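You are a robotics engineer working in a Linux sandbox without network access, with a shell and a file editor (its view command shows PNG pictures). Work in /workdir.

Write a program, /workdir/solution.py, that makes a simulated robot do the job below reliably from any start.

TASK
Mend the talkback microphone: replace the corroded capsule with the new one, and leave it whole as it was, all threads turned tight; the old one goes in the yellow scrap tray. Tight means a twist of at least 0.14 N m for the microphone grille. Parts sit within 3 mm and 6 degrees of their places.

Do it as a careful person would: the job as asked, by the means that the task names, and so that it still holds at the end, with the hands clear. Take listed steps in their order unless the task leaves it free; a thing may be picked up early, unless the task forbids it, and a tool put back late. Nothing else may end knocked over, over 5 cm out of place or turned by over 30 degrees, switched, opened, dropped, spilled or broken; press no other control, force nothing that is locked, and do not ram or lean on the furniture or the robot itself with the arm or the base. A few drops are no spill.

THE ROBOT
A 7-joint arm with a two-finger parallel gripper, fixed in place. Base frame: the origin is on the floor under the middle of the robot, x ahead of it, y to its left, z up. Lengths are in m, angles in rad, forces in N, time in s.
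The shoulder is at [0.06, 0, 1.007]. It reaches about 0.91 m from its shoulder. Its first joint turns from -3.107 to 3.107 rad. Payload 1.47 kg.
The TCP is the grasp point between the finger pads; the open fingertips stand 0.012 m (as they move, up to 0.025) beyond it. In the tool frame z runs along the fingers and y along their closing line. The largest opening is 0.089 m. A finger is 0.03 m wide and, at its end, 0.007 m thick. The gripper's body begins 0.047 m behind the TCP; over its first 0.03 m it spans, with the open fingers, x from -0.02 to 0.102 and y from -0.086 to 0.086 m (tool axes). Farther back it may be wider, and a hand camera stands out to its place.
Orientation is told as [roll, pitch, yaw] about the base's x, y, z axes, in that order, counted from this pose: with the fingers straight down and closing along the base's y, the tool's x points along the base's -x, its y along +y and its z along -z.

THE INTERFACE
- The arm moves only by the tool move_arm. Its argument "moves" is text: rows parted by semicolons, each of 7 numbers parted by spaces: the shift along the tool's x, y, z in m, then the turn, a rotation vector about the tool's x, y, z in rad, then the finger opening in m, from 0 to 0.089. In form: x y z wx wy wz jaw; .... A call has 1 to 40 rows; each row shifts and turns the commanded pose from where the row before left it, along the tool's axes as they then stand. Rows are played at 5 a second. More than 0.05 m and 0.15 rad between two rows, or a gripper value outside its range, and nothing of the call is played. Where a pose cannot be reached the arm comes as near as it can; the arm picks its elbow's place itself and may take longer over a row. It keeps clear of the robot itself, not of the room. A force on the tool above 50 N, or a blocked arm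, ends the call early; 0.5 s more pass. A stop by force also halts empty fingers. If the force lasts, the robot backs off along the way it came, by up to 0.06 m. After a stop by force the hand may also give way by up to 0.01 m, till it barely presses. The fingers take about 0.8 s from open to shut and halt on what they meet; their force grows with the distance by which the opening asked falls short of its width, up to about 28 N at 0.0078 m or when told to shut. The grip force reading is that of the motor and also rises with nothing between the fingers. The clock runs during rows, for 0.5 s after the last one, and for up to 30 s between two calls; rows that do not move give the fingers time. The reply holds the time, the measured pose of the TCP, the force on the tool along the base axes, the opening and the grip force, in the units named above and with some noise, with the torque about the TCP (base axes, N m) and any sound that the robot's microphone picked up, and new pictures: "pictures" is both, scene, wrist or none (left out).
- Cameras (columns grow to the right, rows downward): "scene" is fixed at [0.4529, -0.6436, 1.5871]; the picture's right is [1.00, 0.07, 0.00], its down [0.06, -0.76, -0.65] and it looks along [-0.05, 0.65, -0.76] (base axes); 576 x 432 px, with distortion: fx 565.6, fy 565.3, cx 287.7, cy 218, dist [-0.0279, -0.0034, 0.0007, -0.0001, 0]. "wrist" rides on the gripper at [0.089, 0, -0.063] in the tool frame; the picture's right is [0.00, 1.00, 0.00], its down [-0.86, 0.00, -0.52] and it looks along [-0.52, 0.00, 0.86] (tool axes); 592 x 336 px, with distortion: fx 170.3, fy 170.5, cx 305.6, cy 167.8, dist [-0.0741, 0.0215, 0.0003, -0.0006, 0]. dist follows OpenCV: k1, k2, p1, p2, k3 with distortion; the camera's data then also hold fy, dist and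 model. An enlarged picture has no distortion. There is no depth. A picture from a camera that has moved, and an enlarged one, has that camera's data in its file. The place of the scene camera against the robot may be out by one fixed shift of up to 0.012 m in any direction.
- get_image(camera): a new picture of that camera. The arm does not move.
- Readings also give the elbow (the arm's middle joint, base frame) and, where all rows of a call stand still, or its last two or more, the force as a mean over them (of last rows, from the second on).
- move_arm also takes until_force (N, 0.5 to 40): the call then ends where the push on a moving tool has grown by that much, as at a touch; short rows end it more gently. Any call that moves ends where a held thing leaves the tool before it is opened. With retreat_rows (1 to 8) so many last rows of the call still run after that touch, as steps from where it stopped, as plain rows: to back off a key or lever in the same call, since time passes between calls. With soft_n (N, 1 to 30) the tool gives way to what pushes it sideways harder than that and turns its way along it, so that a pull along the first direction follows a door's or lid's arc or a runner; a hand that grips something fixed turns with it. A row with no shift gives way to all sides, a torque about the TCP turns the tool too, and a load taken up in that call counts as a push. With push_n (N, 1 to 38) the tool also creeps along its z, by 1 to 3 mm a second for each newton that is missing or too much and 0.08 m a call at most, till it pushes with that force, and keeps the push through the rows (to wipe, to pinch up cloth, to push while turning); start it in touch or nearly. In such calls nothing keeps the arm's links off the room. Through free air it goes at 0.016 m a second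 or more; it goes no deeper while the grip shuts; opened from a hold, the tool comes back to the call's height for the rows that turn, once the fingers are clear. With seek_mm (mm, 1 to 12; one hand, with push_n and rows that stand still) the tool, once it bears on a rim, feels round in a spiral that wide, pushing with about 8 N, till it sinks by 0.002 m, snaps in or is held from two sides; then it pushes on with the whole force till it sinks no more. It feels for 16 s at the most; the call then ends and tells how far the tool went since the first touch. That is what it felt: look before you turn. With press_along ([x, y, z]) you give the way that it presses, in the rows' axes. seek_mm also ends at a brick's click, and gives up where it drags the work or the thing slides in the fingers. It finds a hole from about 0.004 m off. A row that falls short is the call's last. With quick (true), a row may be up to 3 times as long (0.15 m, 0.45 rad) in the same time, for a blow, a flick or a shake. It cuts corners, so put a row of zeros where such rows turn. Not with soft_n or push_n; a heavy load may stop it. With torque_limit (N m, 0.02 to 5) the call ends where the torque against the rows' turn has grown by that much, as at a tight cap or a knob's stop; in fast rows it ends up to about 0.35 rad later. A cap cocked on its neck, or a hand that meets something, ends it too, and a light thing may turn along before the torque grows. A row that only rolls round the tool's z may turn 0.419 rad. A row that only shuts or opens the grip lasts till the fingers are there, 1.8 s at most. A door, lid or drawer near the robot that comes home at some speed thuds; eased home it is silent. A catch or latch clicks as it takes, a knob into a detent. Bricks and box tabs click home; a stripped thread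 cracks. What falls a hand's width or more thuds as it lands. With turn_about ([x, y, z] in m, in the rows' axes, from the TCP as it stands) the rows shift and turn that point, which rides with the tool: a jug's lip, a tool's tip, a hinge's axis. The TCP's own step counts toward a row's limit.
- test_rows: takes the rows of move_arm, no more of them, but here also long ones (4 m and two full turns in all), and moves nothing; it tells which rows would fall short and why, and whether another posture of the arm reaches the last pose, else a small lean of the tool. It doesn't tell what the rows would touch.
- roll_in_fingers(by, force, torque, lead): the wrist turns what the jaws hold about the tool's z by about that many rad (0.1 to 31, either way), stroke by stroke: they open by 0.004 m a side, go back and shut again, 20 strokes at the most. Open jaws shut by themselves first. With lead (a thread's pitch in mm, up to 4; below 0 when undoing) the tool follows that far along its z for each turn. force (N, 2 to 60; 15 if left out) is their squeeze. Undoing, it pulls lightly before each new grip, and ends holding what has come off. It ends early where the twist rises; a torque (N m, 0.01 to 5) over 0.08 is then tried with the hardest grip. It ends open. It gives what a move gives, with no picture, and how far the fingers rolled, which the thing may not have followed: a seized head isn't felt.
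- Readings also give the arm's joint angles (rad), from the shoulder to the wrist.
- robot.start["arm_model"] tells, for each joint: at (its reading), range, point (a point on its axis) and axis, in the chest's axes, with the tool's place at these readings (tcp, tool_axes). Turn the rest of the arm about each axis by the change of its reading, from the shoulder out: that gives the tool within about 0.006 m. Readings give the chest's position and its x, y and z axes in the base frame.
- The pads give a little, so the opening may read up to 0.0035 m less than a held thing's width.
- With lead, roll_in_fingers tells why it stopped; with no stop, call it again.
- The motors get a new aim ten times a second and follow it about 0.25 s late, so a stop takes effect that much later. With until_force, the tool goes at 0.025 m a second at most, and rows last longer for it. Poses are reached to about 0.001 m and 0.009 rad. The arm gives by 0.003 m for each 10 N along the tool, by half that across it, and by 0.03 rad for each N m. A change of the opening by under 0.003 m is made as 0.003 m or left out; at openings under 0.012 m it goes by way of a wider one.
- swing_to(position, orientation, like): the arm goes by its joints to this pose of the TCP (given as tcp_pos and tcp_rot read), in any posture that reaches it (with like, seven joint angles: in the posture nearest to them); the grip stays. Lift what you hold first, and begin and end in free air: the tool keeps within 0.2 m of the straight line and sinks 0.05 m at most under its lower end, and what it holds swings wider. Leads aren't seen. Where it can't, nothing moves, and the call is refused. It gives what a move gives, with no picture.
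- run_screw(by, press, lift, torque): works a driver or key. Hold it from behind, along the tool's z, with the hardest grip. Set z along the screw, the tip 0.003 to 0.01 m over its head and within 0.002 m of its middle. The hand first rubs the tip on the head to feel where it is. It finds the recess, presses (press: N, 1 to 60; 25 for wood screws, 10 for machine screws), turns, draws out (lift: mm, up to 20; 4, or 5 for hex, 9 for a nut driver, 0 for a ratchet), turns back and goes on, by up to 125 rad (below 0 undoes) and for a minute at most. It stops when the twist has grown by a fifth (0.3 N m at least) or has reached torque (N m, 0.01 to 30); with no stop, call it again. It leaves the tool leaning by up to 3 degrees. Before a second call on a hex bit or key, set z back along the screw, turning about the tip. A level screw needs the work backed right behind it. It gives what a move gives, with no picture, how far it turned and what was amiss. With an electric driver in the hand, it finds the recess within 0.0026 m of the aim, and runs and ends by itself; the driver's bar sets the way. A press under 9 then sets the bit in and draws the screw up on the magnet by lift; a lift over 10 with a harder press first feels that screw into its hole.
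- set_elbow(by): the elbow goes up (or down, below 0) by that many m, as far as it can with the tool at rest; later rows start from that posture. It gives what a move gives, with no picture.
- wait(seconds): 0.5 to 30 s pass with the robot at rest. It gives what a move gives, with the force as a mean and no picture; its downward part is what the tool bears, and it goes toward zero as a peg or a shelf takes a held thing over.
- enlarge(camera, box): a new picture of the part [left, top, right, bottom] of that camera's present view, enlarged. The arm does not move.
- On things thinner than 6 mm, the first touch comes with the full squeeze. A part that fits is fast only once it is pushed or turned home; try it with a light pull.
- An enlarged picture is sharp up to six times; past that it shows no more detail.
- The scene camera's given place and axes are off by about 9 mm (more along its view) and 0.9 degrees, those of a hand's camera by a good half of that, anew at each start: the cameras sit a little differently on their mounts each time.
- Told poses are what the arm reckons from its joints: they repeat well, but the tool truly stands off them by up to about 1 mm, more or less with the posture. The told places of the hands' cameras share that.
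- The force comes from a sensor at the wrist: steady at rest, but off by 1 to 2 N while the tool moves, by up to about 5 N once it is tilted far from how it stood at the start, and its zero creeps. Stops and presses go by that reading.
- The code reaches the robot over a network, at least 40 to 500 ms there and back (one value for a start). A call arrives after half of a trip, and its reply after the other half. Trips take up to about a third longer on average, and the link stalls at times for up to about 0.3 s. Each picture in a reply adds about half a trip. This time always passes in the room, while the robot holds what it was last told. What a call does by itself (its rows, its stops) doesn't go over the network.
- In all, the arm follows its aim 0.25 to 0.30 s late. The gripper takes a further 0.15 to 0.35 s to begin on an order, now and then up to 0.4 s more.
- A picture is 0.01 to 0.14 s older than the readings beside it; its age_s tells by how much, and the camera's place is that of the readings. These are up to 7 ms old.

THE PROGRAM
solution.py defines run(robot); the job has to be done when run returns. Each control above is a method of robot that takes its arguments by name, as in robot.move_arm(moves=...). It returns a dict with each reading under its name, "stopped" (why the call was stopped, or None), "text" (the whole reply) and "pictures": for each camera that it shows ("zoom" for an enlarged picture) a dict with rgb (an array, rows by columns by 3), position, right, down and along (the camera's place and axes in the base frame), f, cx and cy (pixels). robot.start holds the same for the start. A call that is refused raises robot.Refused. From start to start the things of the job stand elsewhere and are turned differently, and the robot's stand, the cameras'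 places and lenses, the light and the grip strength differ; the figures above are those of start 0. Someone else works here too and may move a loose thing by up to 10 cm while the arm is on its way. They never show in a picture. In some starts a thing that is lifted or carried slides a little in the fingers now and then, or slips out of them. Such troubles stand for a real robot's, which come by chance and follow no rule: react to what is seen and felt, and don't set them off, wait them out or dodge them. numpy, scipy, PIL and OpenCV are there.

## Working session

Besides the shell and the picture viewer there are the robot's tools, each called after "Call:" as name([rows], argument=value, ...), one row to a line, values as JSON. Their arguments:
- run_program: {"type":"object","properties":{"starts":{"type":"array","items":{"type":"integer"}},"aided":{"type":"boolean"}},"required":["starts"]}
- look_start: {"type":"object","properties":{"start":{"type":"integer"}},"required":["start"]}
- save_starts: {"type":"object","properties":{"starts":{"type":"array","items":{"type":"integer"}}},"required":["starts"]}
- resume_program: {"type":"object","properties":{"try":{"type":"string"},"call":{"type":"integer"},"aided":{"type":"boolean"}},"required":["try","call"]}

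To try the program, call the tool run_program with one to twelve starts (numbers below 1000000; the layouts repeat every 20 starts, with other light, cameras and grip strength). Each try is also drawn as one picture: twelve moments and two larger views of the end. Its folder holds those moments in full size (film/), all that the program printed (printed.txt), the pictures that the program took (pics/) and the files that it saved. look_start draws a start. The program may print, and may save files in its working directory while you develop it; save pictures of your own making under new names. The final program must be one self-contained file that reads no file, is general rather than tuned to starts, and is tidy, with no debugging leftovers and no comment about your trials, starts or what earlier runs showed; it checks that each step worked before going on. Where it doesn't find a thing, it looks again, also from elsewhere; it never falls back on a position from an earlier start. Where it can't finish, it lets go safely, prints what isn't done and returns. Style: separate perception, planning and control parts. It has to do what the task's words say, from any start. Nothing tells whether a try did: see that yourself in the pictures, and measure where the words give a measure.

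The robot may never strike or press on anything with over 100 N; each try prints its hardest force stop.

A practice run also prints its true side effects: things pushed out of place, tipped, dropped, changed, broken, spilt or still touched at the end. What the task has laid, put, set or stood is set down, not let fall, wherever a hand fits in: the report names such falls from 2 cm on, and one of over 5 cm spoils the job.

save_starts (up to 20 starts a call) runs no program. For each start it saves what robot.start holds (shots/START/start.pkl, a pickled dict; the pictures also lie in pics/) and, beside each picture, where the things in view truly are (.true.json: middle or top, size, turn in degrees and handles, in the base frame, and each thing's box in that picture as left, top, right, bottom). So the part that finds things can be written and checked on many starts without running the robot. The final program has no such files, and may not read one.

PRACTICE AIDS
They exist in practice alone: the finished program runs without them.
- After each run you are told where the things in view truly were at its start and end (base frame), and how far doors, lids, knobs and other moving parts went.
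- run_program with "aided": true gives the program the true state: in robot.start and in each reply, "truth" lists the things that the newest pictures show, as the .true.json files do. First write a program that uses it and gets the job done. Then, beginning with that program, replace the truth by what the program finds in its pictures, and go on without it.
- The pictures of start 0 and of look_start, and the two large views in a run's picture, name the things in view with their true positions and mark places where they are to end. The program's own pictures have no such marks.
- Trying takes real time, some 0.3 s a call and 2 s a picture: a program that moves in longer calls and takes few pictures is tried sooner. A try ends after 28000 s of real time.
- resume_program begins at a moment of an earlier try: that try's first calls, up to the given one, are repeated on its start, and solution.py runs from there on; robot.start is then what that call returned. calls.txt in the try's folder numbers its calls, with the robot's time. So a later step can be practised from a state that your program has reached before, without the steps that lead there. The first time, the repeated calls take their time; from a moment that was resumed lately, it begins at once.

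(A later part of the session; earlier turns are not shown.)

```bash
cd /workdir; cat dev/p3_*.py dev/p4_*.py
```

```text
# ---------------------------------------------------------------------------------------------
# Planning
# ---------------------------------------------------------------------------------------------

ARM_ROOT = np.array([0.06, 0.0, 1.007])
FINGERS_DOWN = np.diag([-1.0, 1.0, -1.0])
PITCHES = (0.0, 0.35, -0.35, 0.7, 1.0)
TIP_GAP = 0.0035


def hand(point, yaw, pitch=0.0):
    """A pose of the tool. A pitch above zero raises the camera."""
    return Pose(np.array(point, float), turn(UP * yaw) @ turn(Y * pitch) @ FINGERS_DOWN)


def attitude(tool):
    """The yaw and the pitch of the tool."""
    return wrap(bearing(tool.axes[:, 1]) - np.pi / 2), np.arcsin(tool.axes[2, 0])


def yaw_for(point, wrist):
    """The yaw over a point at which the last joint stands at about the angle `wrist`."""
    return bearing(point - ARM_ROOT) + np.pi - wrist


def in_reach(tool):
    arm = tool.point - 0.247 * tool.axis - ARM_ROOT
    along = arm @ tool.axis
    return np.hypot(along, np.linalg.norm(arm - along * tool.axis) - 0.076) < 0.641


def drawn_in(tool):
    """The pose, brought toward the robot as far as it takes to reach it."""
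    while not in_reach(tool) and level_distance(tool.point, ARM_ROOT) > 0.2:
        tool = tool.shifted(-0.002 * heading(bearing(tool.point - ARM_ROOT)))
    return tool


def descent(tool, height):
    """The way down to a pose from a height: upright, or along the edge of the arm's reach."""
    rise = max(height - tool.point[2], 0.0)
    return [drawn_in(tool.shifted(UP * z)) for z in np.linspace(rise, 0, int(np.ceil(rise / 0.02)) + 1)]


def crossover(start, wrist, goal):
    """The way between two poses in free air, turning the way round that the last joint has room for."""
    (yaw, pitch), (goal_yaw, goal_pitch) = attitude(start), attitude(goal)
    swing = wrap(bearing(goal.point - ARM_ROOT) - bearing(start.point - ARM_ROOT))
    spin = min(wrap(goal_yaw - yaw) + 2 * np.pi * np.arange(-1, 2), key=lambda spin: abs(wrist + swing - spin))
    count = int(max(np.linalg.norm(goal.point - start.point) / 0.025, (abs(spin) + abs(goal_pitch - pitch)) / 0.13)) + 1
    return [drawn_in(hand(start.point + share * (goal.point - start.point), yaw + share * spin,
                          pitch + share * (goal_pitch - pitch))) for share in np.arange(1, count + 1) / count]


def hand_points(opening):
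    """Points on the outside of the fingers, knuckles, body, camera and wrist, in the tool's frame."""
    pad, tip = opening / 2, fingertip(opening)
    blocks = [((-0.015, 0.015), (pad, pad + 0.007), (tip, tip - 0.014)),
              ((-0.015, 0, 0.015), (pad + 0.016,), (tip - 0.02, -0.02)),
              ((-0.018, 0.018), (pad + 0.02, pad + 0.042), (-0.04, -0.07)),
              ((-0.035, 0, 0.035), (0, 0.03, 0.06), (-0.07, -0.11)),
              ((0.04, 0.07, 0.102), (0, 0.025), (-0.047, -0.08, -0.12)),
              ((-0.06,), (0, 0.03), (-0.08, -0.12)),
              ((-0.05, 0, 0.05), (0, 0.05), (-0.16, -0.2, -0.25, -0.3))]
    return np.array([(x, side * y, z) for xs, ys, zs in blocks for x in xs for y in ys for z in zs for side in (-1, 1)])


class Room:
    """How far it is, layer by layer, to whatever stands on the bench."""

    def __init__(self, chart, things):
        self.chart = chart
        heights = chart.heights(things)
        self.gaps = np.stack([self.distances(heights < layer * chart.LAYER + 0.005) for layer in range(chart.LAYERS + 1)])
        self.elbow_room = self.distances(chart.bare & (heights == 0))

    def distances(self, free):
        return cv2.distanceTransform(free.astype(np.uint8), cv2.DIST_L2, 5) * self.chart.CELL

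    def clearance(self, points):
        layer = np.clip((points[..., 2] - self.chart.centre[2] - 0.006) / self.chart.LAYER, 0, self.chart.LAYERS)
        return self.gaps[(layer.astype(int), *self.chart.index(points))]

    def best(self, options, opening, height):
        """Of tool poses with their costs, the cheapest once cramped ways down are charged for."""
        points = hand_points(opening)

        def price(option):
            gaps = np.minimum(self.clearance(np.array([pose.place(points) for pose in descent(option[1], height)])), 0.04)
            return option[0] + 30 * (0.04 - gaps.min()) + 100 * (0.04 - gaps.mean()) + 10 * (gaps.min() < 0.008)

        options = [option for option in options if in_reach(option[1].shifted(0.025 * UP))]
        return min(options, key=price)[1] if options else None

    def quarter_turn(self, tool, wrist, opening):
        """A quarter turn about the tool's axis that the hand and the last joint have room for, or None."""
        for angle in np.array([-1, 1]) * np.copysign(np.pi / 2, wrist):
            swept = [tool.place(hand_points(opening) @ turn(UP * share * angle).T) for share in np.linspace(0, 1, 7)]
            if abs(wrist + angle) < 2.7 and self.clearance(np.array(swept)).min() > 0.012:
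                return angle
        return None

    def parking_places(self, microphone, count=4):
        """Roomy places on bare bench in easy reach, near the microphone but clear of it."""
        cells = self.chart.cells
        apart, reach = level_distance(cells, microphone), level_distance(cells, ARM_ROOT)
        merit = np.minimum(self.elbow_room, 0.08) - 0.15 * apart
        merit[(apart < 0.13) | (reach > 0.62) | (reach < 0.3) | (self.elbow_room < 0.035)] = -np.inf
        places = []
        while len(places) < count and np.isfinite(merit.max()):
            places.append(cells[np.unravel_index(merit.argmax(), merit.shape)])
            merit[level_distance(cells, places[-1]) < 0.05] = -np.inf
        return places


def easy_yaws(point):
    """Yaws over a point with their costs, which grow toward the ends of the last joint's range."""
    return [(0.02 * wrist ** 2, yaw_for(point, wrist)) for wrist in np.linspace(-2.4, 2.4, 17)]


def viewpoint(point, microphone, side):
    """The tool over a point, with the camera to one side, so that the microphone is out of the way."""
    across = bearing(point - microphone) + side * np.pi / 2
    return drawn_in(hand(point, min(easy_yaws(point), key=lambda option: option[0] - np.cos(option[1] - across))[1]))


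def righting(grip):
    """The pitch that stands a held thing most nearly upright, and the lean that is left."""
    wanted = np.arctan2(grip.axis[0], -grip.axis[2])
    pitch = np.clip(wanted, min(PITCHES), max(PITCHES))
    return pitch, abs(wanted - pitch)


def grasps(part, to_stand):
    """Deep grasps across a part that rests on the bench, with their costs. If it is to stand
    afterwards, those are cheap from which it can be stood upright."""
    floor = part.hull[:, 2].min()
    on_end = abs(part.pose.axis[2]) > 0.9
    yaws = easy_yaws(part.middle) if on_end else [
        (3.0 * (abs(wrap(yaw_for(part.middle, yaw))) > 2.6), yaw) for yaw in bearing(part.pose.axis) + np.array([0, np.pi])]
    pad = grid(0.021, 0.003)[:, [0, 2, 1]]
    pad = pad[np.abs(pad).max(1) < 0.016] + (0, 0, fingertip(part.width) - 0.015)
    for cost, yaw in yaws:
        for pitch in PITCHES:
            tool = hand((0, 0, 0), yaw, pitch)
            tool = tool.shifted(UP * (floor + TIP_GAP - tool.place(pad)[:, 2].min()))
            low = tool.place(pad)[tool.place(pad)[:, 2] < part.middle[2] + 0.004]
            tool = tool.shifted(at_height(part.middle - low.mean(0), 0))
            lean = righting(tool.inverse().carry(part.pose))[1]
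            yield cost + 2 * (pitch != 0) + abs(pitch) + 20 * to_stand * max(lean - 0.3, 0), tool


def off_walls(tool, tray):
    """A grasp in the tray, shifted toward its middle as far as the pads and a narrow opening allow."""
    limit = np.array([0.01, 0.003, 0])
    return tool.shifted(at_height(tool.axes @ np.clip(tool.local(at_height(tray, tool.point[2])), -limit, limit), 0))


def set_downs(part, grip, place, pitches):
    """Tool poses, with their costs, at which a held part or else the fingers just touch a place."""
    for cost, yaw in easy_yaws(place):
        for pitch in pitches:
            tool = hand((0, 0, 0), yaw, pitch)
            held = tool.carry(grip)
            lowest = min(held.place(part.solid.hull)[:, 2].min(), tool.place(hand_points(part.width))[:, 2].min())
            yield cost + 3 * abs(pitch - pitches[0]), tool.shifted(place - at_height(part.solid.middle(held), lowest))


def lookouts(chart, centre, count):
    """Places over bare bench from which to look for a thing, spreading out from a centre."""
    cells = chart.cells[chart.bare & (level_distance(chart.cells, ARM_ROOT) < 0.62)
                        & (level_distance(chart.cells, ARM_ROOT) > 0.3)]
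    places = []
    while len(places) < count and len(cells):
        places.append(cells[level_distance(cells, centre).argmin()])
        cells = cells[level_distance(cells, places[-1]) > 0.16]
    return places


# ---------------------------------------------------------------------------------------------
# Control
# ---------------------------------------------------------------------------------------------

WIDEST = 0.089
STILL = (0.0,) * 6


class Setback(Exception):
    """A step did not work out; it may on another try."""


def require(condition, trouble):
    if not condition:
        raise Setback(trouble)


class Arm:
    """Moves the arm and the fingers, and keeps the newest readings."""

    def __init__(self, robot):
        self.robot = robot
        self.jaw = min(robot.start["opening"], WIDEST)
        self.sounds = ""
        self._read(robot.start)

    def _read(self, reply):
        self.tool = Pose(np.array(reply["tcp_pos"], float),
                         Rotation.from_euler("xyz", reply["tcp_rot"]).as_matrix() @ FINGERS_DOWN)
        self.lift = reply.get("mean force", reply["wrist_force"])[2]
        self.twist = reply["wrist_torque"][2]
        self.opening, self.squeeze = reply["opening"], reply["grasp_force"]
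        self.wrist = reply["joint angles"][6]
        self.stop = reply["stopped"]
        self.sounds += "".join(line for line in reply["text"].splitlines() if line.startswith("heard"))

    def play(self, rows, **options):
        """Plays rows of shifts and turns, and tells whether they ran to their end."""
        for first in range(0, len(rows), 40):
            moves = "; ".join(" ".join(f"{value:.6f}" for value in (*row, self.jaw)) for row in rows[first:first + 40])
            self._read(self.robot.move_arm(moves=moves, **options))
            if self.stop:
                return False
        return True

    def rows_along(self, path, step):
        rows, last = [], self.tool
        for pose in path:
            change = last.inverse().carry(pose)
            spin = Rotation.from_matrix(change.axes).as_rotvec()
            count = int(max(np.linalg.norm(change.point) / step, np.linalg.norm(spin) / 0.14)) + 1
            rows += [(*change.point / count @ turn(spin * i / count), *spin / count) for i in range(count)]
            last = pose
        return rows

    def follow(self, path, step):
        """Goes along a path and makes up for what is missing at its end, as it is after a press."""
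        for _ in range(3):
            require(self.play(self.rows_along(path, step)), f"the arm was stopped ({self.stop})")
            path, miss = path[-1:], self.tool.inverse().carry(path[-1])
            if np.linalg.norm(miss.point) < 0.004:
                break
        require(np.linalg.norm(miss.point) < 0.012 and miss.lean < 0.1, "the arm fell short")

    def rise(self, height):
        if self.tool.point[2] < height - 0.005:
            self.follow(descent(self.tool, height)[-2::-1], 0.021)

    def travel(self, goal, height):
        """Goes up to the height, across, and down to the goal."""
        self.rise(height)
        down = descent(goal, height)
        self.follow(crossover(self.tool, self.wrist, down[0]), 0.04)
        if len(down) > 1:
            self.follow(down[1:], 0.011)

    def settle(self, goal):
        """Takes up a nearby pose exactly; the arm needs a short run-up for that."""
        for _ in range(5):
            self.follow([goal.shifted(0.004 * UP), goal], 0.006)
            if level_distance(self.tool.point, goal.point) < 0.0003:
                break

    def lower(self, goal, force):
        """Goes down to a pose, and tells whether it touched something on the way."""
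        for _ in range(3):
            before = self.tool.point[2]
            if self.play(self.rows_along(descent(goal, before)[1:] or [goal], 0.0045), until_force=force):
                return False
            if before - self.tool.point[2] < 0.001:
                break
        return True

    def nudge(self, rise=0.0, roll=0.0):
        """A small move up and about the tool's axis, then a rest to take the force."""
        self.play([(0, 0, -rise, 0, 0, roll)] + [STILL] * 3)

    def roll(self, angle, step, **options):
        """Turns about the tool's axis, clockwise from above, and tells whether it got all the way."""
        count = int(abs(angle) / step) + 1
        return self.play([(0, 0, 0, 0, 0, angle / count)] * count, **options)

    def press(self, force, **options):
        self.play([STILL] * 8, push_n=force, **options)

    def set_jaw(self, opening, **options):
        self.jaw = min(opening, WIDEST)
        if not self.play([STILL] * 2, **options):
            self.play([STILL] * 8, **options)


class Eyes:
    """Takes pictures with the two cameras."""

    def __init__(self, robot, arm):
        self.robot, self.arm = robot, arm
        self.wrist, self.room = Camera(), Camera()
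        pictures = robot.start["pictures"]
        self.first = [View(pictures["scene"], self.room), self._from_wrist(pictures["wrist"])]
        self.finder = self.first[1]
        self.seat = arm.tool.inverse().carry(self.finder.told)

    def _from_wrist(self, picture):
        view = View(picture, self.wrist)
        view.hide_fingers(self.arm.tool, self.arm.opening)
        return view

    def scene(self):
        return View(self.robot.get_image(camera="scene")["pictures"]["scene"], self.room)

    def wide(self):
        return self._from_wrist(self.robot.get_image(camera="wrist")["pictures"]["wrist"])

    def close_up(self, points, margin):
        """An enlarged picture from the wrist of some points and a margin round them."""
        eye = self.arm.tool.carry(self.seat).carry(self.wrist.mount)
        pixels = self.finder.project(points, eye)
        low, high = pixels.min(0), pixels.max(0)
        half = (high - low) / 2 + margin * self.finder.focal / np.linalg.norm(points.mean(0) - eye.point)
        half = np.clip(half, 28, self.finder.size / 2 - 1)
        middle = np.clip((low + high) / 2, half, self.finder.size - 1 - half)
        box = [int(value) for value in (*middle - half, *middle + half)]
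        return self._from_wrist(self.robot.enlarge(camera="wrist", box=box)["pictures"]["zoom"])
```

```bash
cd /workdir; cat dev/p5_*.py
```

```text
# ---------------------------------------------------------------------------------------------
# The job
# ---------------------------------------------------------------------------------------------

TRIES = 6
HEADROOM = 0.045
STROKE = 2.65
TIGHT = 0.21


class Handler:
    """Finds, picks up and sets down the things on the bench."""

    def __init__(self, robot):
        self.arm = Arm(robot)
        self.eyes = Eyes(robot, self.arm)
        self.microphone = Thing("microphone", WHOLE)
        self.tray = Thing("scrap tray", TRAY, (0.5, 1, 1),
                          [Pose(np.zeros(3), turn(UP * yaw)) for yaw in np.arange(12) * np.pi / 12])
        self.grille = Part("grille", GRILLE, SHOULDER, WITH_LINER.height)
        self.liner = Part("liner", LINER, DECK, WITH_NEW.height, soft=True)
        self.old = Part("corroded capsule", OLD, DECK, BARE.height, (2, 0.7, 0.7))
        self.new = Part("new capsule", NEW, DECK, BARE.height, (3, 0.7, 0.7))
        self.chart = self.held = self.grip = None
        self.bench = None
        self.height = self.arm.tool.point[2]

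    def others(self, thing):
        """What else is known to be on the bench."""
        things = (self.microphone, self.tray, self.grille, self.liner, self.old, self.new)
        return [other for other in things if other.pose is not None and other not in (thing, self.held)]

    def in_tray(self, part, pose):
        return (isinstance(part, Part) and pose is not None and self.tray.pose is not None
                and (np.abs(self.tray.pose.local(part.solid.middle(pose))[:2]) < (0.042, 0.037)).all())

    def masked(self, view):
        """Hides the held part, which may have slid down a little."""
        if self.held:
            hull = self.arm.tool.carry(self.grip).place(self.held.solid.hull)
            view.hide([hull, hull - 0.004 * UP], 0.002)
        return view

    def look(self):
        """A wide view of the bench from the wrist; it also goes into the chart."""
        view = self.masked(self.eyes.wide())
        view.hide_microphone(self.microphone.pose)
        self.chart.add(view)
        return view

    def look_at(self, thing, guess, margin):
        view = self.masked(self.eyes.close_up(guess.place(thing.solid.hull), margin))
        view.hide_microphone(self.microphone.pose)
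        return view

    def inspect(self, thing, guess, play):
        """Takes a close look at a guess. If the thing is there, notes its pose."""
        view = self.look_at(thing, guess, play + 0.008)
        level = self.bench + TRAY_FLOOR * self.in_tray(thing, guess)
        score, pose = recognise(thing, view, at_height(thing.solid.middle(guess), level), play)
        if score > 0.45:
            thing.pose = pose
        return score > 0.45

    def visit(self, thing, guess, side):
        over = at_height(thing.solid.middle(guess), self.height)
        self.arm.travel(viewpoint(over, self.microphone.pose.point, side), self.height)
        return self.inspect(thing, guess, 0.025)

    def guesses(self, thing, views, poses):
        """Where wide views suggest the thing to be, apart from what is known to stand there."""
        found = [guess for view in views
                 for guess in candidates(thing, view, self.chart.centre, self.chart.HALF, poses, 30 if thing.lying else 8)]
        taken = [other for other in self.others(thing) if other not in (self.tray, self.microphone)]
        return [(score, pose) for score, pose in sorted(found, key=lambda guess: -guess[0])
                if score > 0.25 and level_distance(pose.point, ARM_ROOT) < 0.82
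                and all(level_distance(thing.solid.middle(pose), other.middle) > other.solid.radius for other in taken)]

    def find(self, thing):
        """Looks for a thing where it was last seen, and then from more and more places."""
        centre = self.microphone.pose.point if thing.pose is None else thing.middle
        if thing.pose is not None and self.visit(thing, thing.pose, 1):
            return
        stations = [(place, wrist) for place in lookouts(self.chart, centre, 5) for wrist in (-1.6, 1.6)]
        tried = []
        for number, (place, wrist) in enumerate(stations):
            self.arm.travel(hand(at_height(place, self.height), yaw_for(place, wrist)), self.height)
            views = [self.look()] + [self.eyes.scene() for _ in range(number % 4 == 1)]
            for _, guess in self.guesses(thing, views, thing.standing + thing.lying)[:2]:
                visits = sum(level_distance(guess.point, point) < 0.025 for point in tried)
                tried.append(guess.point)
                if visits < 2 and self.visit(thing, guess, (-1) ** (visits + 1)):
                    return
        raise Setback(f"the {thing.name} is not to be found")

    def take_stock(self, view, skip):
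        """Follows up the neighbours that are no longer where they were. Tells whether there were any."""
        moved = False
        for thing in self.others(skip):
            if (thing not in (self.microphone, self.old) and level_distance(thing.middle, view.eye.point) < 0.3
                    and view.shows(view.project(thing.hull)).all()):
                place = at_height(thing.middle, self.bench)
                here = sweep(thing, view, [thing.pose.shifted(-place)], place, 0.01)[0]
                score, pose = (candidates(thing, view, place, 0.13, thing.standing) or [(0.0, None)])[0]
                if score > max(0.5, here + 0.25):
                    thing.pose, moved = pose, True
        return moved

    def plan(self, thing, options, opening):
        tool = Room(self.chart, self.others(thing)).best(list(options), opening, self.height)
        require(tool is not None, f"there is no way to get at the {thing.name} or its place")
        return tool

    def close_on(self, part, **options):
        """Takes a firm grip; a soft part is only squashed a little."""
        self.arm.set_jaw(part.width - (0.007 if part.soft else 0.012), **options)
        require(self.is_gripping() and self.arm.opening < part.width + 0.003, f"the fingers did not close on the {part.name}")

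    def is_gripping(self):
        """Whether the fingers bear on something; a low reading is checked by a second one."""
        if self.arm.squeeze < 1:
            self.arm.nudge()
        return self.arm.squeeze >= 1

    def squared(self, part, pose):
        """Where a part that had this pose is once the fingers have closed on it."""
        return pose.shifted(-self.arm.tool.axes[:, 1] * self.arm.tool.local(part.solid.middle(pose))[1])

    def grip_across(self, part, angle, **options):
        """Grips once more at another angle, so that part and hand are in line both ways."""
        self.arm.set_jaw(part.width + 0.012)
        self.arm.roll(angle, 0.4)
        self.close_on(part, **options)

    def hold(self, part, pose):
        """Notes that the part, which had this pose, is now in the fingers, and lifts it."""
        self.held, self.grip = part, self.arm.tool.inverse().carry(self.squared(part, pose))
        self.arm.rise(self.height)
        self.check_hold()

    def check_hold(self):
        require(self.is_gripping(), f"the {self.held.name} is no longer in the fingers")

    def check_grip(self):
        """Looks at the held part, which is to hang upright, and notes how far it has slid."""
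        self.check_hold()
        part, tool = self.held, self.arm.tool
        pose = tool.carry(self.grip)
        hull = pose.place(part.solid.hull)
        fit = in_fingers(part.solid, pose, tool, self.eyes.close_up(np.r_[hull, hull - 0.033 * UP], 0.004))
        slide = (part.solid.middle(fit.pose) - part.solid.middle(pose))[2]
        if fit.match > 0.45 and fit.pose.lean > 0.15:
            self.grip = tool.inverse().carry(fit.pose)
            raise Setback(f"the {part.name} has tipped in the fingers")
        if fit.match > 0.45 and abs(slide) > 0.003:
            self.grip = tool.inverse().carry(pose.shifted(slide * UP))

    def pick(self, part, to_stand):
        """Picks a part off the bench, looking again on the way down in case it is moved."""
        self.arm.set_jaw(part.width + 0.024)
        self.find(part)
        self.take_stock(self.look(), part)
        options = grasps(part, to_stand)
        if self.in_tray(part, part.pose):
            self.arm.set_jaw(part.width + 0.011)
            options = ((cost, off_walls(tool, self.tray.pose.point)) for cost, tool in options)
        tool = self.plan(part, options, self.arm.jaw)
        self.arm.travel(drawn_in(tool.shifted(UP * (part.solid.height + 0.02))), self.height)
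        pose, match, _ = refine(part.solid, part.pose, self.look_at(part, part.pose, 0.015))
        require(match > 0.42, f"the {part.name} is not where it was")
        tool = tool.shifted(at_height(part.solid.middle(pose) - part.middle, 0))
        require(not self.arm.lower(tool, 4), f"the hand touched something near the {part.name}")
        self.close_on(part)
        angle = Room(self.chart, self.others(part)).quarter_turn(self.arm.tool, self.arm.wrist, part.width + 0.012)
        if to_stand and angle and pose.axis @ tool.axis < -0.99 and pose.lean < 0.1:
            pose = self.squared(part, pose)
            self.grip_across(part, angle)
        self.hold(part, pose)

    def set_down(self, tool):
        """Lowers the held part until it bears, and only then lets go. Tells whether it did."""
        part = self.held
        self.check_hold()
        if not self.arm.lower(tool.shifted(-0.007 * UP), 2) or self.arm.tool.point[2] > tool.point[2] + 0.034:
            self.arm.rise(self.height)
            return False
        self.check_hold()
        part.pose = tool.shifted(at_height(self.arm.tool.point - tool.point, 0)).carry(self.grip)
        self.arm.set_jaw(part.width + 0.012)
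        self.held = None
        self.arm.rise(self.height)
        return True

    def park(self):
        """Stands the held part on a free place of the bench."""
        part = self.held
        for _ in range(TRIES):
            places = Room(self.chart, self.others(part)).parking_places(self.microphone.pose.point)
            tool = self.plan(part, ((cost + 0.05 * rank, tool) for rank, place in enumerate(places) for cost, tool
                                    in set_downs(part, self.grip, place, [righting(self.grip)[0]])), part.width + 0.012)
            place = at_height(part.solid.middle(tool.carry(self.grip)), self.bench)
            self.arm.travel(descent(tool, self.height)[0], self.height)
            view = self.look()
            if self.take_stock(view, part):
                continue
            if is_bare(view, place, 0.035):
                self.arm.follow(descent(tool.shifted(0.04 * UP), self.height), 0.011)
                if self.set_down(tool):
                    return
            self.chart.doubt(place)
        raise Setback(f"there is no free place for the {part.name}")

    def fetch(self, part):
        """Takes a part so that it hangs upright; if need be it is first stood up, or stood nearer."""
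        for _ in range(4):
            self.pick(part, True)
            if self.grip.axis[2] < -0.99:
                return
            self.park()
        raise Setback(f"the {part.name} will not stand upright")

    def clear_hand(self):
        """Gets the hand empty and up: a carried part is set down, anything else is let go where it is."""
        if self.held:
            self.arm.set_jaw(min(self.arm.jaw, self.held.width - 0.007))
            if self.is_gripping():
                return self.park()
            self.held.pose = upright(at_height(self.arm.tool.point, self.bench))
            self.held = None
        elif self.arm.jaw > 0:
            self.arm.set_jaw(self.arm.opening + 0.012)
        self.arm.rise(self.height)


class Mender(Handler):
    """Works on the microphone. `crown` is the felt height of its top, None when that may have changed;
    `bias` leads from its axis as the camera sees it to its axis as the fingers feel it."""

    def __init__(self, robot):
        super().__init__(robot)
        self.crown, self.bias = None, np.zeros(3)
        self.untouched = {self.grille, self.liner, self.old}
        self.discarded = False

    def hover(self, point, wrist):
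        self.arm.travel(hand(at_height(point, self.height), yaw_for(point, wrist)), self.height)

    def sight_microphone(self):
        """A rough place of the microphone's foot, from two directions."""
        views, self.eyes.first = self.eyes.first, []
        lines, start = [], bearing(self.arm.tool.point - ARM_ROOT)
        for number, swing in enumerate((0, -0.5, -0.5, 0.5, 0.5, -1.0, -1.0, 1.0, 1.0, 0)):
            for view in views:
                score, pose = spot_microphone(self.microphone, view)
                lines += [(score, view.eye.point, pose.point)] if score > 0.5 else []
            foot = pinpoint(lines)
            if foot is not None:
                return foot
            self.hover(ARM_ROOT + 0.4 * heading(start + swing), 1.6 * (-1) ** number)
            views = [self.eyes.wide(), self.eyes.scene()]
        raise Setback("the microphone is not to be seen")

    def touch_top(self, point, lowest):
        """Lowers the shut fingers onto the microphone, and gives the height at which their tips bear."""
        self.arm.set_jaw(0)
        tool = Pose(at_height(point, lowest + fingertip(0)), hand(point, attitude(self.arm.tool)[0]).axes)
        require(self.arm.lower(tool, 2), "the fingers did not meet the microphone")
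        return self.arm.tool.point[2] - fingertip(0) + 0.0005

    def survey(self):
        """Finds the microphone, takes the bench's level from its top, and checks the wrist camera's
        mount against it from four sides. The same views give the chart and the other things."""
        self.arm.set_jaw(WIDEST)
        foot = self.sight_microphone()
        self.height = foot[2] + WHOLE.height + 0.09
        views = []
        for wrist in (1.6, -1.6):
            self.hover(foot, wrist)
            views.append(self.eyes.wide())
        self.eyes.wrist.wood = wood_around(views, foot)
        guesses = [sweep(self.microphone, view, self.microphone.standing, foot, 0.07) for view in views]
        require(min(score for score, _ in guesses) > 0.45, "the microphone is not where it seemed to be")
        foot = crossing([(view.eye.point, pose.point) for view, (_, pose) in zip(views, guesses)])
        self.bench = self.touch_top(foot, foot[2] + WHOLE.height - 0.06) - WHOLE.height
        self.crown, self.height = WHOLE.height, self.bench + WHOLE.height + HEADROOM
        pose = upright(at_height(foot, self.bench))
        self.arm.rise(self.height)
        self.arm.set_jaw(WIDEST)
        close = []
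        for wrist in (-2.35, -0.8, 0.8, 2.35):
            self.hover(foot, wrist)
            views.append(self.eyes.wide())
            close.append(self.eyes.close_up(pose.place(WHOLE.hull), 0.015))
        scene = self.eyes.scene()
        self.eyes.wrist.wood, self.eyes.room.wood = wood_around(views, pose.point), wood_around([scene], pose.point)
        self.eyes.wrist.mount = upright((0, 0, 0))
        for reach in (0.012, 0.005):
            fit = align(WHOLE, pose, close, [0.01, 0.01, 0, 0, 0, 0], reach=reach, mount_slack=[0.005] * 3 + [0.01] * 3)
            pose = fit.pose
        require(fit.match > 0.45 and level_distance(pose.point, foot) < 0.01, "the microphone could not be made out")
        self.microphone.pose, self.chart = pose, Chart(pose.point)
        for view in views:
            view.hide_microphone(pose)
            self.chart.add(view)
        self.chart.forget(self.microphone)
        for thing in (self.tray, self.new):
            guesses = self.guesses(thing, views, thing.standing)
            thing.pose = guesses[0][1] if guesses else None
            if not guesses or guesses[0][0] < 0.55:
                self.find(thing)
            self.chart.forget(thing)

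    def face_microphone(self, wrist):
        """Hovers over the microphone and finds its axis, whatever part is uppermost."""
        for _ in range(4):
            pose = self.microphone.pose
            self.hover(pose.point, wrist)
            view = self.masked(self.eyes.close_up(pose.place(WHOLE.hull[WHOLE.hull[:, 2] > 0.09]), 0.008))
            fit = max((align(solid, pose, [view], [0.003, 0.003, 0, 0, 0, 0])
                       for solid in (WHOLE, WITH_LINER, WITH_OLD, WITH_NEW, BARE)), key=lambda fit: fit.match)
            if fit.match > 0.4:
                if level_distance(fit.pose.point, pose.point) < 0.0015:
                    return pose.point + self.bias
                self.microphone.pose = fit.pose
            else:
                bare = Thing("microphone", BARE)
                score, pose = sweep(bare, self.masked(self.eyes.wide()), bare.standing, pose.point, 0.13)
                if score > 0.4:
                    self.microphone.pose = pose
                wrist = np.clip(wrist - 0.8 * np.sign(wrist + 1e-6), -STROKE, STROKE)
        raise Setback("the microphone could not be made out")

    def feel_crown(self):
        if self.crown is None:
            self.arm.set_jaw(0.06)
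            foot = self.face_microphone(np.clip(self.arm.wrist, -2.4, 2.4))
            self.crown = self.touch_top(foot, self.bench + DECK - 0.003) - self.bench
            self.arm.rise(self.height)
        return self.crown

    def is_on(self, part):
        return self.feel_crown() > part.below + 0.004

    def grip_height(self, part, top):
        """The TCP's height for a deep grip on a part whose top stands so high on the microphone."""
        return self.bench + top - part.solid.height + TIP_GAP + fingertip(part.width)

    def seize(self, part, top, wrist):
        """Grips a part on the microphone, yielding to its axis. Gives the twist that the empty hand read."""
        self.arm.set_jaw(part.width + 0.02)
        foot = self.face_microphone(wrist)
        tool = hand(at_height(foot, self.grip_height(part, top)), attitude(self.arm.tool)[0])
        self.crown = None
        require(not self.arm.lower(tool, 4), f"the hand touched something near the {part.name}")
        idle = self.arm.twist
        self.close_on(part, soft_n=1)
        return idle

    def note_axis(self, points):
        self.bias = at_height(np.mean(points, 0) - self.microphone.pose.point, 0)

    def regrip(self, wrist, height):
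        """Lets go of the grille, turns the hand back and grips again. Gives the twist that the empty hand read."""
        axis = self.arm.tool.point
        self.arm.set_jaw(self.grille.width + 0.014)
        self.arm.roll(wrist - self.arm.wrist, 0.4)
        self.arm.follow([hand(at_height(axis, height), attitude(self.arm.tool)[0])], 0.006)
        idle = self.arm.twist
        self.close_on(self.grille, soft_n=1)
        return idle

    def follows_pull(self, rise):
        """Whether what is gripped comes along with a light pull; if not, the pull is eased."""
        height = self.arm.tool.point[2]
        self.arm.nudge(rise=rise)
        if self.arm.tool.point[2] > height + 0.4 * rise:
            return True
        self.arm.nudge(rise=-rise)
        return False

    def unscrew(self):
        """Turns the grille, stroke by stroke, until it follows a light pull."""
        centres = []
        for _ in range(9):
            self.arm.roll(-STROKE - self.arm.wrist, 0.14, soft_n=2)
            centres.append(self.arm.tool.point)
            if self.follows_pull(0.004):
                return self.note_axis(centres)
            self.regrip(STROKE, centres[-1][2])
        raise Setback("the grille does not come off its thread")

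    def unplug(self):
        """Pulls a capsule off its peg, twisting it rather than lifting the microphone."""
        height, idle = self.arm.tool.point[2], self.arm.lift
        for step in range(18):
            if idle - self.arm.lift < 13 + 0.4 * step:
                self.arm.nudge(rise=0.002)
            else:
                self.arm.nudge(roll=0.12 * (-1) ** step)
            if self.arm.tool.point[2] > height + 0.003:
                self.arm.nudge()
                if idle - self.arm.lift < 8:
                    return
                break
        self.arm.nudge(rise=height - self.arm.tool.point[2] - 0.0005 * (idle - self.arm.lift))
        raise Setback("the capsule does not come off its peg")

    def take_off(self, part):
        """Takes the uppermost part off the microphone; it ends in the hand."""
        top = min(self.feel_crown(), part.top + 0.03)
        if part in self.untouched and abs(top - part.top) < 0.002:
            part.top = top
            self.new.top = self.old.top
        self.untouched.discard(part)
        self.seize(part, top, STROKE - 0.2 if part is self.grille else 0.0)
        if part is self.grille:
            self.unscrew()
        elif not part.soft:
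            self.unplug()
        self.hold(part, upright(self.arm.tool.point - UP * (TIP_GAP + fingertip(part.width))))

    def strip(self, part):
        """Takes a part off the microphone and stands it on the bench."""
        if self.is_on(part):
            self.take_off(part)
            self.park()
            require(not self.is_on(part), f"the {part.name} is still on the microphone")

    def discard(self):
        """Sets the held capsule down in the tray."""
        for _ in range(4):
            self.find(self.tray)
            seen = self.tray.pose.point
            places = seen + TRAY_FLOOR * UP + grid(0.012, 0.012)
            tool = self.plan(self.old, ((cost + 20 * level_distance(place, seen), tool) for place in places
                                        for cost, tool in set_downs(self.old, self.grip, place, PITCHES[:4])), self.old.width + 0.012)
            self.arm.travel(drawn_in(tool.shifted(0.06 * UP)), self.height)
            if (self.inspect(self.tray, self.tray.pose, 0.03) and level_distance(self.tray.pose.point, seen) < 0.025
                    and self.set_down(tool)):
                self.discarded = True
                return self.find(self.tray)
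        raise Setback("the corroded capsule could not be set down in the tray")

    def remove_capsule(self):
        if self.is_on(self.old):
            self.take_off(self.old)
            self.discard()
            require(not self.is_on(self.old), "the corroded capsule is still on the microphone")

    def scrap(self):
        """Sees to it that the corroded capsule has been set down in the tray, also if it got away."""
        if self.discarded and self.in_tray(self.old, self.old.pose):
            return
        self.find(self.tray)
        if not self.inspect(self.old, upright(self.tray.pose.point), 0.035):
            self.find(self.old)
        if not (self.discarded and self.in_tray(self.old, self.old.pose)):
            self.discarded = False
            self.pick(self.old, False)
            self.discard()
            require(self.in_tray(self.old, self.old.pose), "the corroded capsule is not in the tray")

    def offer(self, part, wrist, proud):
        """Lowers the held part onto the microphone's axis until it bears, no more than `proud` above its
        seat. Where it catches higher up, it is tried a little to each side. Gives how proud it stands."""
        foot = self.face_microphone(wrist)
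        self.check_grip()
        tool = hand((0, 0, 0), attitude(self.arm.tool)[0])
        seated = tool.shifted(foot + UP * part.top - tool.carry(self.grip).place(UP * part.solid.height))
        self.crown, force = None, 1.5 if part.soft else 2
        caught = self.arm.lower(seated.shifted(UP * (part.below + part.solid.height - part.top + 0.004)), force)
        self.check_hold()
        for offset in [(0, 0, 0), (1, 0, 0), (-1, 0, 0), (0, 1, 0), (0, -1, 0), (2, 0, 0), (-2, 0, 0)]:
            if caught and not self.follows_pull(0.005):
                return 0.0
            aim = seated.shifted(0.0012 * seated.axes @ offset)
            self.arm.settle(Pose(at_height(aim.point, self.arm.tool.point[2]), aim.axes))
            if part.soft:
                self.arm.set_jaw(part.width - 0.0027)
            caught = self.arm.lower(aim.shifted(-0.002 * UP), force)
            left = self.arm.tool.point[2] - seated.point[2]
            if left < proud:
                return left
        require(not self.follows_pull(0.005), f"the {part.name} does not go onto the microphone")
        return 0.0

    def let_go(self, part):
        """Leaves a part on the microphone."""
        self.arm.set_jaw(part.width + 0.016)
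        part.pose = self.held = None
        self.arm.rise(self.height)

    def plug_in(self):
        """Starts the new capsule on its peg, feeling for the peg if it bears on its end."""
        if self.offer(self.new, 0.0, 0.01) > 0.004:
            self.arm.press(12, seek_mm=3)
        self.arm.press(12, soft_n=2)

    def slip_on(self):
        """Sets the liner over the capsule, and eases it down if the grip makes it drag."""
        left = self.offer(self.liner, 0.0, 0.024)
        if left > 0.003:
            self.arm.lower(self.arm.tool.shifted(-left * UP), 4)

    def screw_on(self):
        """Runs the grille down its thread until the twist rises."""
        left = self.offer(self.grille, 0.2 - STROKE, 0.022)
        self.check_hold()
        self.held = None
        height = self.grip_height(self.grille, self.grille.top + left)
        if self.arm.tool.point[2] > height + 0.003:
            self.regrip(-STROKE, height)
        for _ in range(8):
            if not self.arm.roll(STROKE - self.arm.wrist, 0.14, push_n=4, soft_n=2, torque_limit=0.1):
                return
            self.regrip(-STROKE, self.grip_height(self.grille, self.grille.top + 0.005))

    def mount(self, part, put_on, tolerance):
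        """Puts a part on the microphone and feels that it is seated. If it sits askew, it first comes off again."""
        if not -0.003 < self.feel_crown() - part.top < tolerance:
            self.strip(part)
            part.pose = part.pose or self.microphone.pose
            self.fetch(part)
            put_on()
            self.let_go(part)
            require(-0.003 < self.feel_crown() - part.top < tolerance, f"the {part.name} is not seated")
        part.pose = None

    def press_home(self):
        """Presses on the new capsule, harder and harder until it snaps home, and tries it with a light pull."""
        self.touch_top(self.face_microphone(-0.8), self.bench + self.new.top - 0.005)
        self.crown, self.arm.sounds, idle = None, "", self.arm.lift
        for force in (20, 26, 32, 38):
            if "snap" not in self.arm.sounds:
                self.arm.press(force, soft_n=2)
        for _ in range(6):
            if "snap" not in self.arm.sounds and self.arm.lift - idle < 43:
                self.arm.nudge(rise=-0.0015)
        self.arm.rise(self.height)
        self.seize(self.new, self.new.top, -0.8)
        self.grip_across(self.new, np.pi / 2, soft_n=1)
        self.note_axis([self.arm.tool.point])
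        loose = self.follows_pull(0.002)
        self.let_go(self.new)
        require(not loose and self.feel_crown() < self.new.top + 0.002, "the new capsule is not home")

    def tighten(self):
        """Turns the grille in small steps until it takes more than the twist that counts as tight."""
        idle = self.seize(self.grille, self.grille.top, -STROKE)
        for _ in range(150):
            if self.arm.wrist > STROKE:
                idle = self.regrip(-STROKE, self.arm.tool.point[2])
            self.arm.nudge(roll=0.05 if self.arm.twist - idle > 0.08 else 0.12)
            if self.arm.twist - idle >= TIGHT:
                print(f"The grille is tight at {self.arm.twist - idle:.2f} N m.")
                return self.let_go(self.grille)
        raise Setback("the grille does not tighten")

    def attempt(self, step, *details):
        """Tries a step until it works, and tells whether it did."""
        for _ in range(TRIES):
            try:
                self.clear_hand()
                step(*details)
                return True
            except (Setback, self.arm.robot.Refused) as trouble:
                print(f"Setback: {trouble}.")
                self.crown = None
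        return False

    def withdraw(self):
        self.arm.set_jaw(WIDEST)
        self.arm.rise(self.height + 0.06)


def run(robot):
    mender = Mender(robot)
    steps = [("find the microphone, the tray and the new capsule", mender.survey),
             ("unscrew the grille", mender.strip, mender.grille),
             ("lift off the liner", mender.strip, mender.liner),
             ("pull the corroded capsule", mender.remove_capsule),
             ("put the corroded capsule in the scrap tray", mender.scrap),
             ("set the new capsule on its peg", mender.mount, mender.new, mender.plug_in, 0.004),
             ("press the new capsule home", mender.press_home),
             ("put the liner back", mender.mount, mender.liner, mender.slip_on, 0.002),
             ("screw the grille on", mender.mount, mender.grille, mender.screw_on, 0.0015),
             ("turn the grille tight", mender.tighten)]
    undone = []
    for number, (name, step, *details) in enumerate(steps):
        if mender.attempt(step, *details):
            print(f"Done: {name}.")
        elif step == mender.scrap:
            undone.append(name)
        else:
            undone += [later[0] for later in steps[number:]]
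            break
    if not mender.attempt(mender.withdraw):
        undone.append("get the hand clear")
    print("Not done: " + "; ".join(undone) + "." if undone else "The microphone is mended.")
```

```bash
cd /workdir; grep -n -A16 "def close_on" dev_bak2/p5_job.py; grep -n -A14 "def clear_hand" dev_bak2/p5_job.py; grep -n -A8 "def check_hold" dev_bak2/p5_job.py; cat dev/ed.py; cat dev/debug_tail.py; cat dev/inject_template.py; cat dev/mkinj.sh; cat lg.sh ctx.sh
```

```text
111:    def close_on(self, part, **options):
112-        """Takes a firm grip on a hard part, and the lightest that bears on a soft one."""
113-        for squash in (0.0022, 0.0027, 0.0033) if part.soft else (0.012,):
114-            if self.arm.jaw < part.width:
115-                self.arm.set_jaw(part.width + 0.006)
116-            self.arm.set_jaw(part.width - squash, **options)
117-            if self.arm.squeeze > 0.5 and abs(self.arm.opening - part.width) < 0.005:
118-                return
119-        raise Setback(f"the fingers did not close on the {part.name}")
120-
121-    def squared(self, part, pose):
122-        """Where a part that had this pose is once the fingers have closed on it."""
123-        return pose.shifted(-self.arm.tool.axes[:, 1] * self.arm.tool.local(part.solid.middle(pose))[1])
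124-
125-    def grip_across(self, part, angle, **options):
126-        """Grips once more at another angle, so that part and hand are in line both ways."""
127-        self.arm.set_jaw(part.width + 0.012)
200:    def clear_hand(self):
201-        """Gets the hand empty and up: a carried part is set down, anything else is let go where it is."""
202-        if self.held:
203-            self.arm.set_jaw(min(self.arm.jaw, self.held.width - 0.007))
204-            if self.arm.squeeze > 2:
205-                return self.park()
206-            self.held.pose = upright(at_height(self.arm.tool.point, self.bench))
207-            self.held = None
208-        elif self.arm.jaw > 0:
209-            self.arm.set_jaw(self.arm.opening + 0.012)
210-        self.arm.rise(self.height)
211-
212-
213-class Mender(Handler):
214-    """Works on the microphone. `crown` is the felt height of its top, None when that may have changed;
137:    def check_hold(self):
138-        require(self.arm.squeeze > (0.25 if self.held.soft else 5), f"the {self.held.name} is no longer in the fingers")
139-
140-    def pick(self, part, to_stand):
141-        """Picks a part off the bench, looking again on the way down in case it is moved."""
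142-        opening = part.width + 0.024
143-        self.arm.set_jaw(opening)
144-        self.find(part)
145-        self.take_stock(self.look(), part)
def sub(path, old, new):
    path='/workdir/dev/'+{'h':'p0_head.py','t':'p1_things.py','s':'p2_see.py','p':'p3_plan.py','c':'p4_control.py','j':'p5_job.py'}.get(path,path)
    s=open(path).read(); assert s.count(old)==1,(path,old,s.count(old)); open(path,'w').write(s.replace(old,new))
def between(path,a,b,new):
    path='/workdir/dev/'+{'h':'p0_head.py','t':'p1_things.py','s':'p2_see.py','p':'p3_plan.py','c':'p4_control.py','j':'p5_job.py'}.get(path,path)
    s=open(path).read(); assert s.count(a)==1,(a,s.count(a)); i=s.index(a); k=s.index(b,i+1) if b else len(s); open(path,'w').write(s[:i]+new+s[k:])


# ---- development only ----
import sys as _sys, pickle as _pickle, time as _time
_run = run
_KEYS={'talkback microphone':'mic','microphone grille':'gri','foam liner':'foam','new capsule':'new','corroded capsule':'old','yellow scrap tray':'tray'}
class _Spy:
    def __init__(s, robot): s.r=robot; s.start=robot.start; s.Refused=robot.Refused; s.n=0; s.T={}; s.last=robot.start; s.pics=0
    def __getattr__(s, name):
        def call(**kw):
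            o=getattr(s.r,name)(**kw); s.n+=1
            f=_sys._getframe(1); chain=[]
            while f and f.f_code.co_name not in ('run','attempt'):
                if f.f_code.co_name not in ('play','<listcomp>'): chain.append(f.f_code.co_name)
                f=f.f_back
            t=''
            for x in o.get('truth') or []:
                k=_KEYS.get(x['name'])
                if k and not (k=='tray' and 'top' not in x):
                    v=(x.get('centre',x.get('top')),x['yaw'],x.get('tilt',0))
                    if s.T.get(k)!=v: t+=' |%s %s y%d t%d'%(k,*v)
                    s.T[k]=v
            tag='.'.join(chain[::-1][-4:])
            if name=='move_arm':
                s.last=o
                ex=[l[:70] for l in o['text'].split('\n') if not l.startswith(('time_s','tcp_','wrist_','mean force','opening','grasp_','joint','elbow','chest','truth'))]
                print('#%d t%.0f %s p%s r%s F%s Tz%.2f o%.4f g%.1f j%.2f'%(s.n,o['time_s'],tag,o['tcp_pos'],np.round(o['tcp_rot'],2).tolist(),np.round(o.get('mean force',o['wrist_force']),1).tolist(),o['wrist_torque'][2],o['opening'],o['grasp_force'],o['joint angles'][6]),ex or '',t)
            else:
                pic=dict(list(o['pictures'].values())[0]); s.pics+=1
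                _pickle.dump(dict(pic=pic,tcp=s.last['tcp_pos'],rot=s.last['tcp_rot'],opening=s.last['opening'],truth=o.get('truth'),tag=tag),open('%03d_%s.pkl'%(s.n,chain[2] if chain[1]=='look_at' else chain[1] if len(chain)>1 else 'x'),'wb'))
                print('#%d %s %s'%(s.n,tag,kw.get('box','')),t)
            return o
        return call
def _trace(name,show):
    f=globals()[name]
    def g(*a,**k):
        r=f(*a,**k); who=_sys._getframe(1).f_code.co_name
        if who=='<genexpr>': who=_sys._getframe(2).f_code.co_name
        if who in ('inspect','face_microphone','survey','take_stock','park','sight_microphone','pick','check_grip'): print('   ',name,who,show(a,r))
        return r
    globals()[name]=g
_trace('align',lambda a,r:'h%.0f m%.2f n%d %s lean %.2f'%(a[0].height*1000,r.match,r.edges,r.pose.point.round(4),r.pose.lean))
_trace('sweep',lambda a,r:'%s n%d %.2f %s'%(a[0].name,len(a[2]),r[0],r[1].point.round(4)))
_trace('recognise',lambda a,r:'%s %.2f %s lean %.2f yaw %.2f'%(a[0].name,r[0],a[0].solid.middle(r[1]).round(4),r[1].lean,bearing(r[1].axis)))
_trace('refine',lambda a,r:'%.2f %s'%(r.match,a[0].middle(r.pose).round(4)))
_trace('in_fingers',lambda a,r:'m%.2f n%d slide %.1f lean %.2f mid %s'%(r.match,r.edges,1000*(a[0].middle(a[1])-a[0].middle(r.pose))[2],r.pose.lean,a[0].middle(r.pose).round(4)))
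_trace('is_bare',lambda a,r:r); _trace('crossing',lambda a,r:r.round(4)); _trace('pinpoint',lambda a,r:r)
_trace('spot_microphone',lambda a,r:round(r[0],2))
def _method(cls,name,show):
    f=getattr(cls,name)
    def g(*a,**k):
        r=f(*a,**k); print('   ',name,show(a,r)); return r
    setattr(cls,name,g)
_method(Handler,'guesses',lambda a,r:(a[1].name,[(round(s,2),p.point[:2].round(3).tolist(),round(p.lean,1)) for s,p in r[:6]]))
_method(Handler,'plan',lambda a,r:(a[1].name,r.point.round(4),np.round(attitude(r),2),'gap %.3f'%Room(a[0].chart,a[0].others(a[1])).clearance(np.array([p.place(hand_points(a[3])) for p in descent(r,a[0].height)])).min()))
_method(Mender,'touch_top',lambda a,r:'%.4f over bench %.4f'%(r,r-(a[0].bench or 0)))
_method(Mender,'offer',lambda a,r:'%s left %.4f grip %s'%(a[1].name,r,a[0].grip.point.round(4)))
def run(robot):
    out=_sys.stdout; _sys.stdout=open('log.txt','w',buffering=1); t0=_time.process_time()
    spy=_Spy(robot)
    try: _run(spy)
    except BaseException:
        import traceback; traceback.print_exc(file=_sys.stdout); out.write(traceback.format_exc()[-600:])
    _sys.stdout=out
    L=[l for l in open('log.txt') if l.startswith(('Setback','Not done','The '))]
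    print(''.join(L[:10]+L[10:][-1:]),'calls',spy.n,'pics',spy.pics,'t',spy.last['time_s'],'cpu %.0f'%(_time.process_time()-t0))


# ---- development only ----
import sys as _sys, pickle as _pickle, time as _time
_run = run
_KEYS={'talkback microphone':'mic','microphone grille':'gri','foam liner':'foam','new capsule':'new','corroded capsule':'old','yellow scrap tray':'tray'}
class _Spy:
    def __init__(s, robot): s.r=robot; s.start=robot.start; s.Refused=robot.Refused; s.n=0; s.T={}; s.last=robot.start; s.pics=0
    def __getattr__(s, name):
        def call(**kw):
            kw=_inject(s,name,kw)
            o=getattr(s.r,name)(**kw); s.n+=1
            f=_sys._getframe(1); chain=[]
            while f and f.f_code.co_name not in ('run','attempt'):
                if f.f_code.co_name not in ('play','<listcomp>'): chain.append(f.f_code.co_name)
                f=f.f_back
            t=''
            for x in o.get('truth') or []:
                k=_KEYS.get(x['name'])
                if k and not (k=='tray' and 'top' not in x):
                    v=(x.get('centre',x.get('top')),x['yaw'],x.get('tilt',0))
                    if s.T.get(k)!=v: t+=' |%s %s y%d t%d'%(k,*v)
                    s.T[k]=v
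            tag='.'.join(chain[::-1][-4:])
            if name=='move_arm':
                s.last=o
                ex=[l[:70] for l in o['text'].split('\n') if not l.startswith(('time_s','tcp_','wrist_','mean force','opening','grasp_','joint','elbow','chest','truth'))]
                print('#%d t%.0f %s p%s r%s F%s Tz%.2f o%.4f g%.1f j%.2f'%(s.n,o['time_s'],tag,o['tcp_pos'],np.round(o['tcp_rot'],2).tolist(),np.round(o.get('mean force',o['wrist_force']),1).tolist(),o['wrist_torque'][2],o['opening'],o['grasp_force'],o['joint angles'][6]),ex or '',t)
            else:
                pic=dict(list(o['pictures'].values())[0]); s.pics+=1
                _pickle.dump(dict(pic=pic,tcp=s.last['tcp_pos'],rot=s.last['tcp_rot'],opening=s.last['opening'],truth=o.get('truth'),tag=tag),open('%03d_%s.pkl'%(s.n,chain[2] if chain[1]=='look_at' else chain[1] if len(chain)>1 else 'x'),'wb'))
                print('#%d %s %s'%(s.n,tag,kw.get('box','')),t)
            return o
        return call
def _trace(name,show):
    f=globals()[name]
    def g(*a,**k):
        r=f(*a,**k); who=_sys._getframe(1).f_code.co_name
        if who=='<genexpr>': who=_sys._getframe(2).f_code.co_name
        if who in ('inspect','face_microphone','survey','take_stock','park','sight_microphone','pick','check_grip'): print('   ',name,who,show(a,r))
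        return r
    globals()[name]=g
_trace('align',lambda a,r:'h%.0f m%.2f n%d %s lean %.2f'%(a[0].height*1000,r.match,r.edges,r.pose.point.round(4),r.pose.lean))
_trace('sweep',lambda a,r:'%s n%d %.2f %s'%(a[0].name,len(a[2]),r[0],r[1].point.round(4)))
_trace('recognise',lambda a,r:'%s %.2f %s lean %.2f yaw %.2f'%(a[0].name,r[0],a[0].solid.middle(r[1]).round(4),r[1].lean,bearing(r[1].axis)))
_trace('refine',lambda a,r:'%.2f %s'%(r.match,a[0].middle(r.pose).round(4)))
_trace('in_fingers',lambda a,r:'m%.2f n%d slide %.1f lean %.2f mid %s'%(r.match,r.edges,1000*(a[0].middle(a[1])-a[0].middle(r.pose))[2],r.pose.lean,a[0].middle(r.pose).round(4)))
_trace('is_bare',lambda a,r:r); _trace('crossing',lambda a,r:r.round(4)); _trace('pinpoint',lambda a,r:r)
_trace('spot_microphone',lambda a,r:round(r[0],2))
def _method(cls,name,show):
    f=getattr(cls,name)
    def g(*a,**k):
        r=f(*a,**k); print('   ',name,show(a,r)); return r
    setattr(cls,name,g)
_method(Handler,'guesses',lambda a,r:(a[1].name,[(round(s,2),p.point[:2].round(3).tolist(),round(p.lean,1)) for s,p in r[:6]]))
_method(Handler,'plan',lambda a,r:(a[1].name,r.point.round(4),np.round(attitude(r),2),'gap %.3f'%Room(a[0].chart,a[0].others(a[1])).clearance(np.array([p.place(hand_points(a[3])) for p in descent(r,a[0].height)])).min()))
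_method(Mender,'touch_top',lambda a,r:'%.4f over bench %.4f'%(r,r-(a[0].bench or 0)))
_method(Mender,'offer',lambda a,r:'%s left %.4f grip %s'%(a[1].name,r,a[0].grip.point.round(4)))
def run(robot):
    out=_sys.stdout; _sys.stdout=open('log.txt','w',buffering=1); t0=_time.process_time()
    spy=_Spy(robot)
    try: _run(spy)
    except BaseException:
        import traceback; traceback.print_exc(file=_sys.stdout); out.write(traceback.format_exc()[-600:])
    _sys.stdout=out
    L=[l for l in open('log.txt') if l.startswith(('Setback','Not done','The '))]
    print(''.join(L[:10]+L[10:][-1:]),'calls',spy.n,'pics',spy.pics,'t',spy.last['time_s'],'cpu %.0f'%(_time.process_time()-t0))

import os as _os
_PLAN={}
exec(open('/dev/null').read())
PLANS
_START=int(_os.getcwd().split('start')[-1]) if 'start' in _os.getcwd() else -1
_TODO=list(_PLAN.get(_START,[]))
def _inject(spy,name,kw):
    """practice only: lets a part go in mid-carry, without the program's knowing"""
    if name!='move_arm' or not _TODO: return kw
    f=_sys._getframe(2); chain=[]; me=None
    while f:
        chain.append(f.f_code.co_name)
        if isinstance(f.f_locals.get('self'),Handler): me=f.f_locals['self']
        f=f.f_back
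    part,where,share=_TODO[0]
    if me is None or me.held is not getattr(me,part) or not all(w in chain for w in where.split()) or 'follow' not in chain: return kw
    _TODO.pop(0)
    rows=[r.split() for r in kw['moves'].split(';')]; k=int(share*(len(rows)-1))
    print('INJECT',part,where,k,len(rows))
    for r in rows[k:k+4]: r[6]='%.4f'%(me.held.width+0.006)
    rows+= [['0']*6+['%.4f'%me.arm.jaw]]*5
    return dict(kw,moves='; '.join(' '.join(r) for r in rows[:40]))
#!/bin/bash
# mkinj.sh 'python dict'
cd /workdir/dev; python3 - "$1" <<'P'
import sys
s=open('inject_template.py').read().replace("exec(open('/dev/null').read())\n","").replace('PLANS','_PLAN='+sys.argv[1])
open('inject.py','w').write(s)
P
cd ..; ./build.sh inject; python3 -c "import solution"
#!/bin/bash
# lg.sh run from to [width]
sed -n "${2:-1},${3:-9999}p" runs/$1/log.txt | sed -e 's/stopped in row/SIR/; s/the force on the tool changed by as much as was ask[a-z;]* *[a-z]*/touch/; s/, /,/g; s/face_microphone/face/; s/take_off/off/' | cut -c1-${4:-175}
#!/bin/bash
# ctx.sh run before after [nth] : the lines round a setback
n=$(grep -n "^Setback" runs/$1/log.txt | sed -n "${4:-1}p" | cut -d: -f1)
./lg.sh $1 $((n-($2))) $((n+$3)) 400 | grep -v "align face" | sed -e 's/ Tz[^ ]*//; s/np.float64//g; s/ r\[-\?0.0[0-9]\?,-\?0.0[0-9]\?,/ y[/' | cut -c1-${5:-180}
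```

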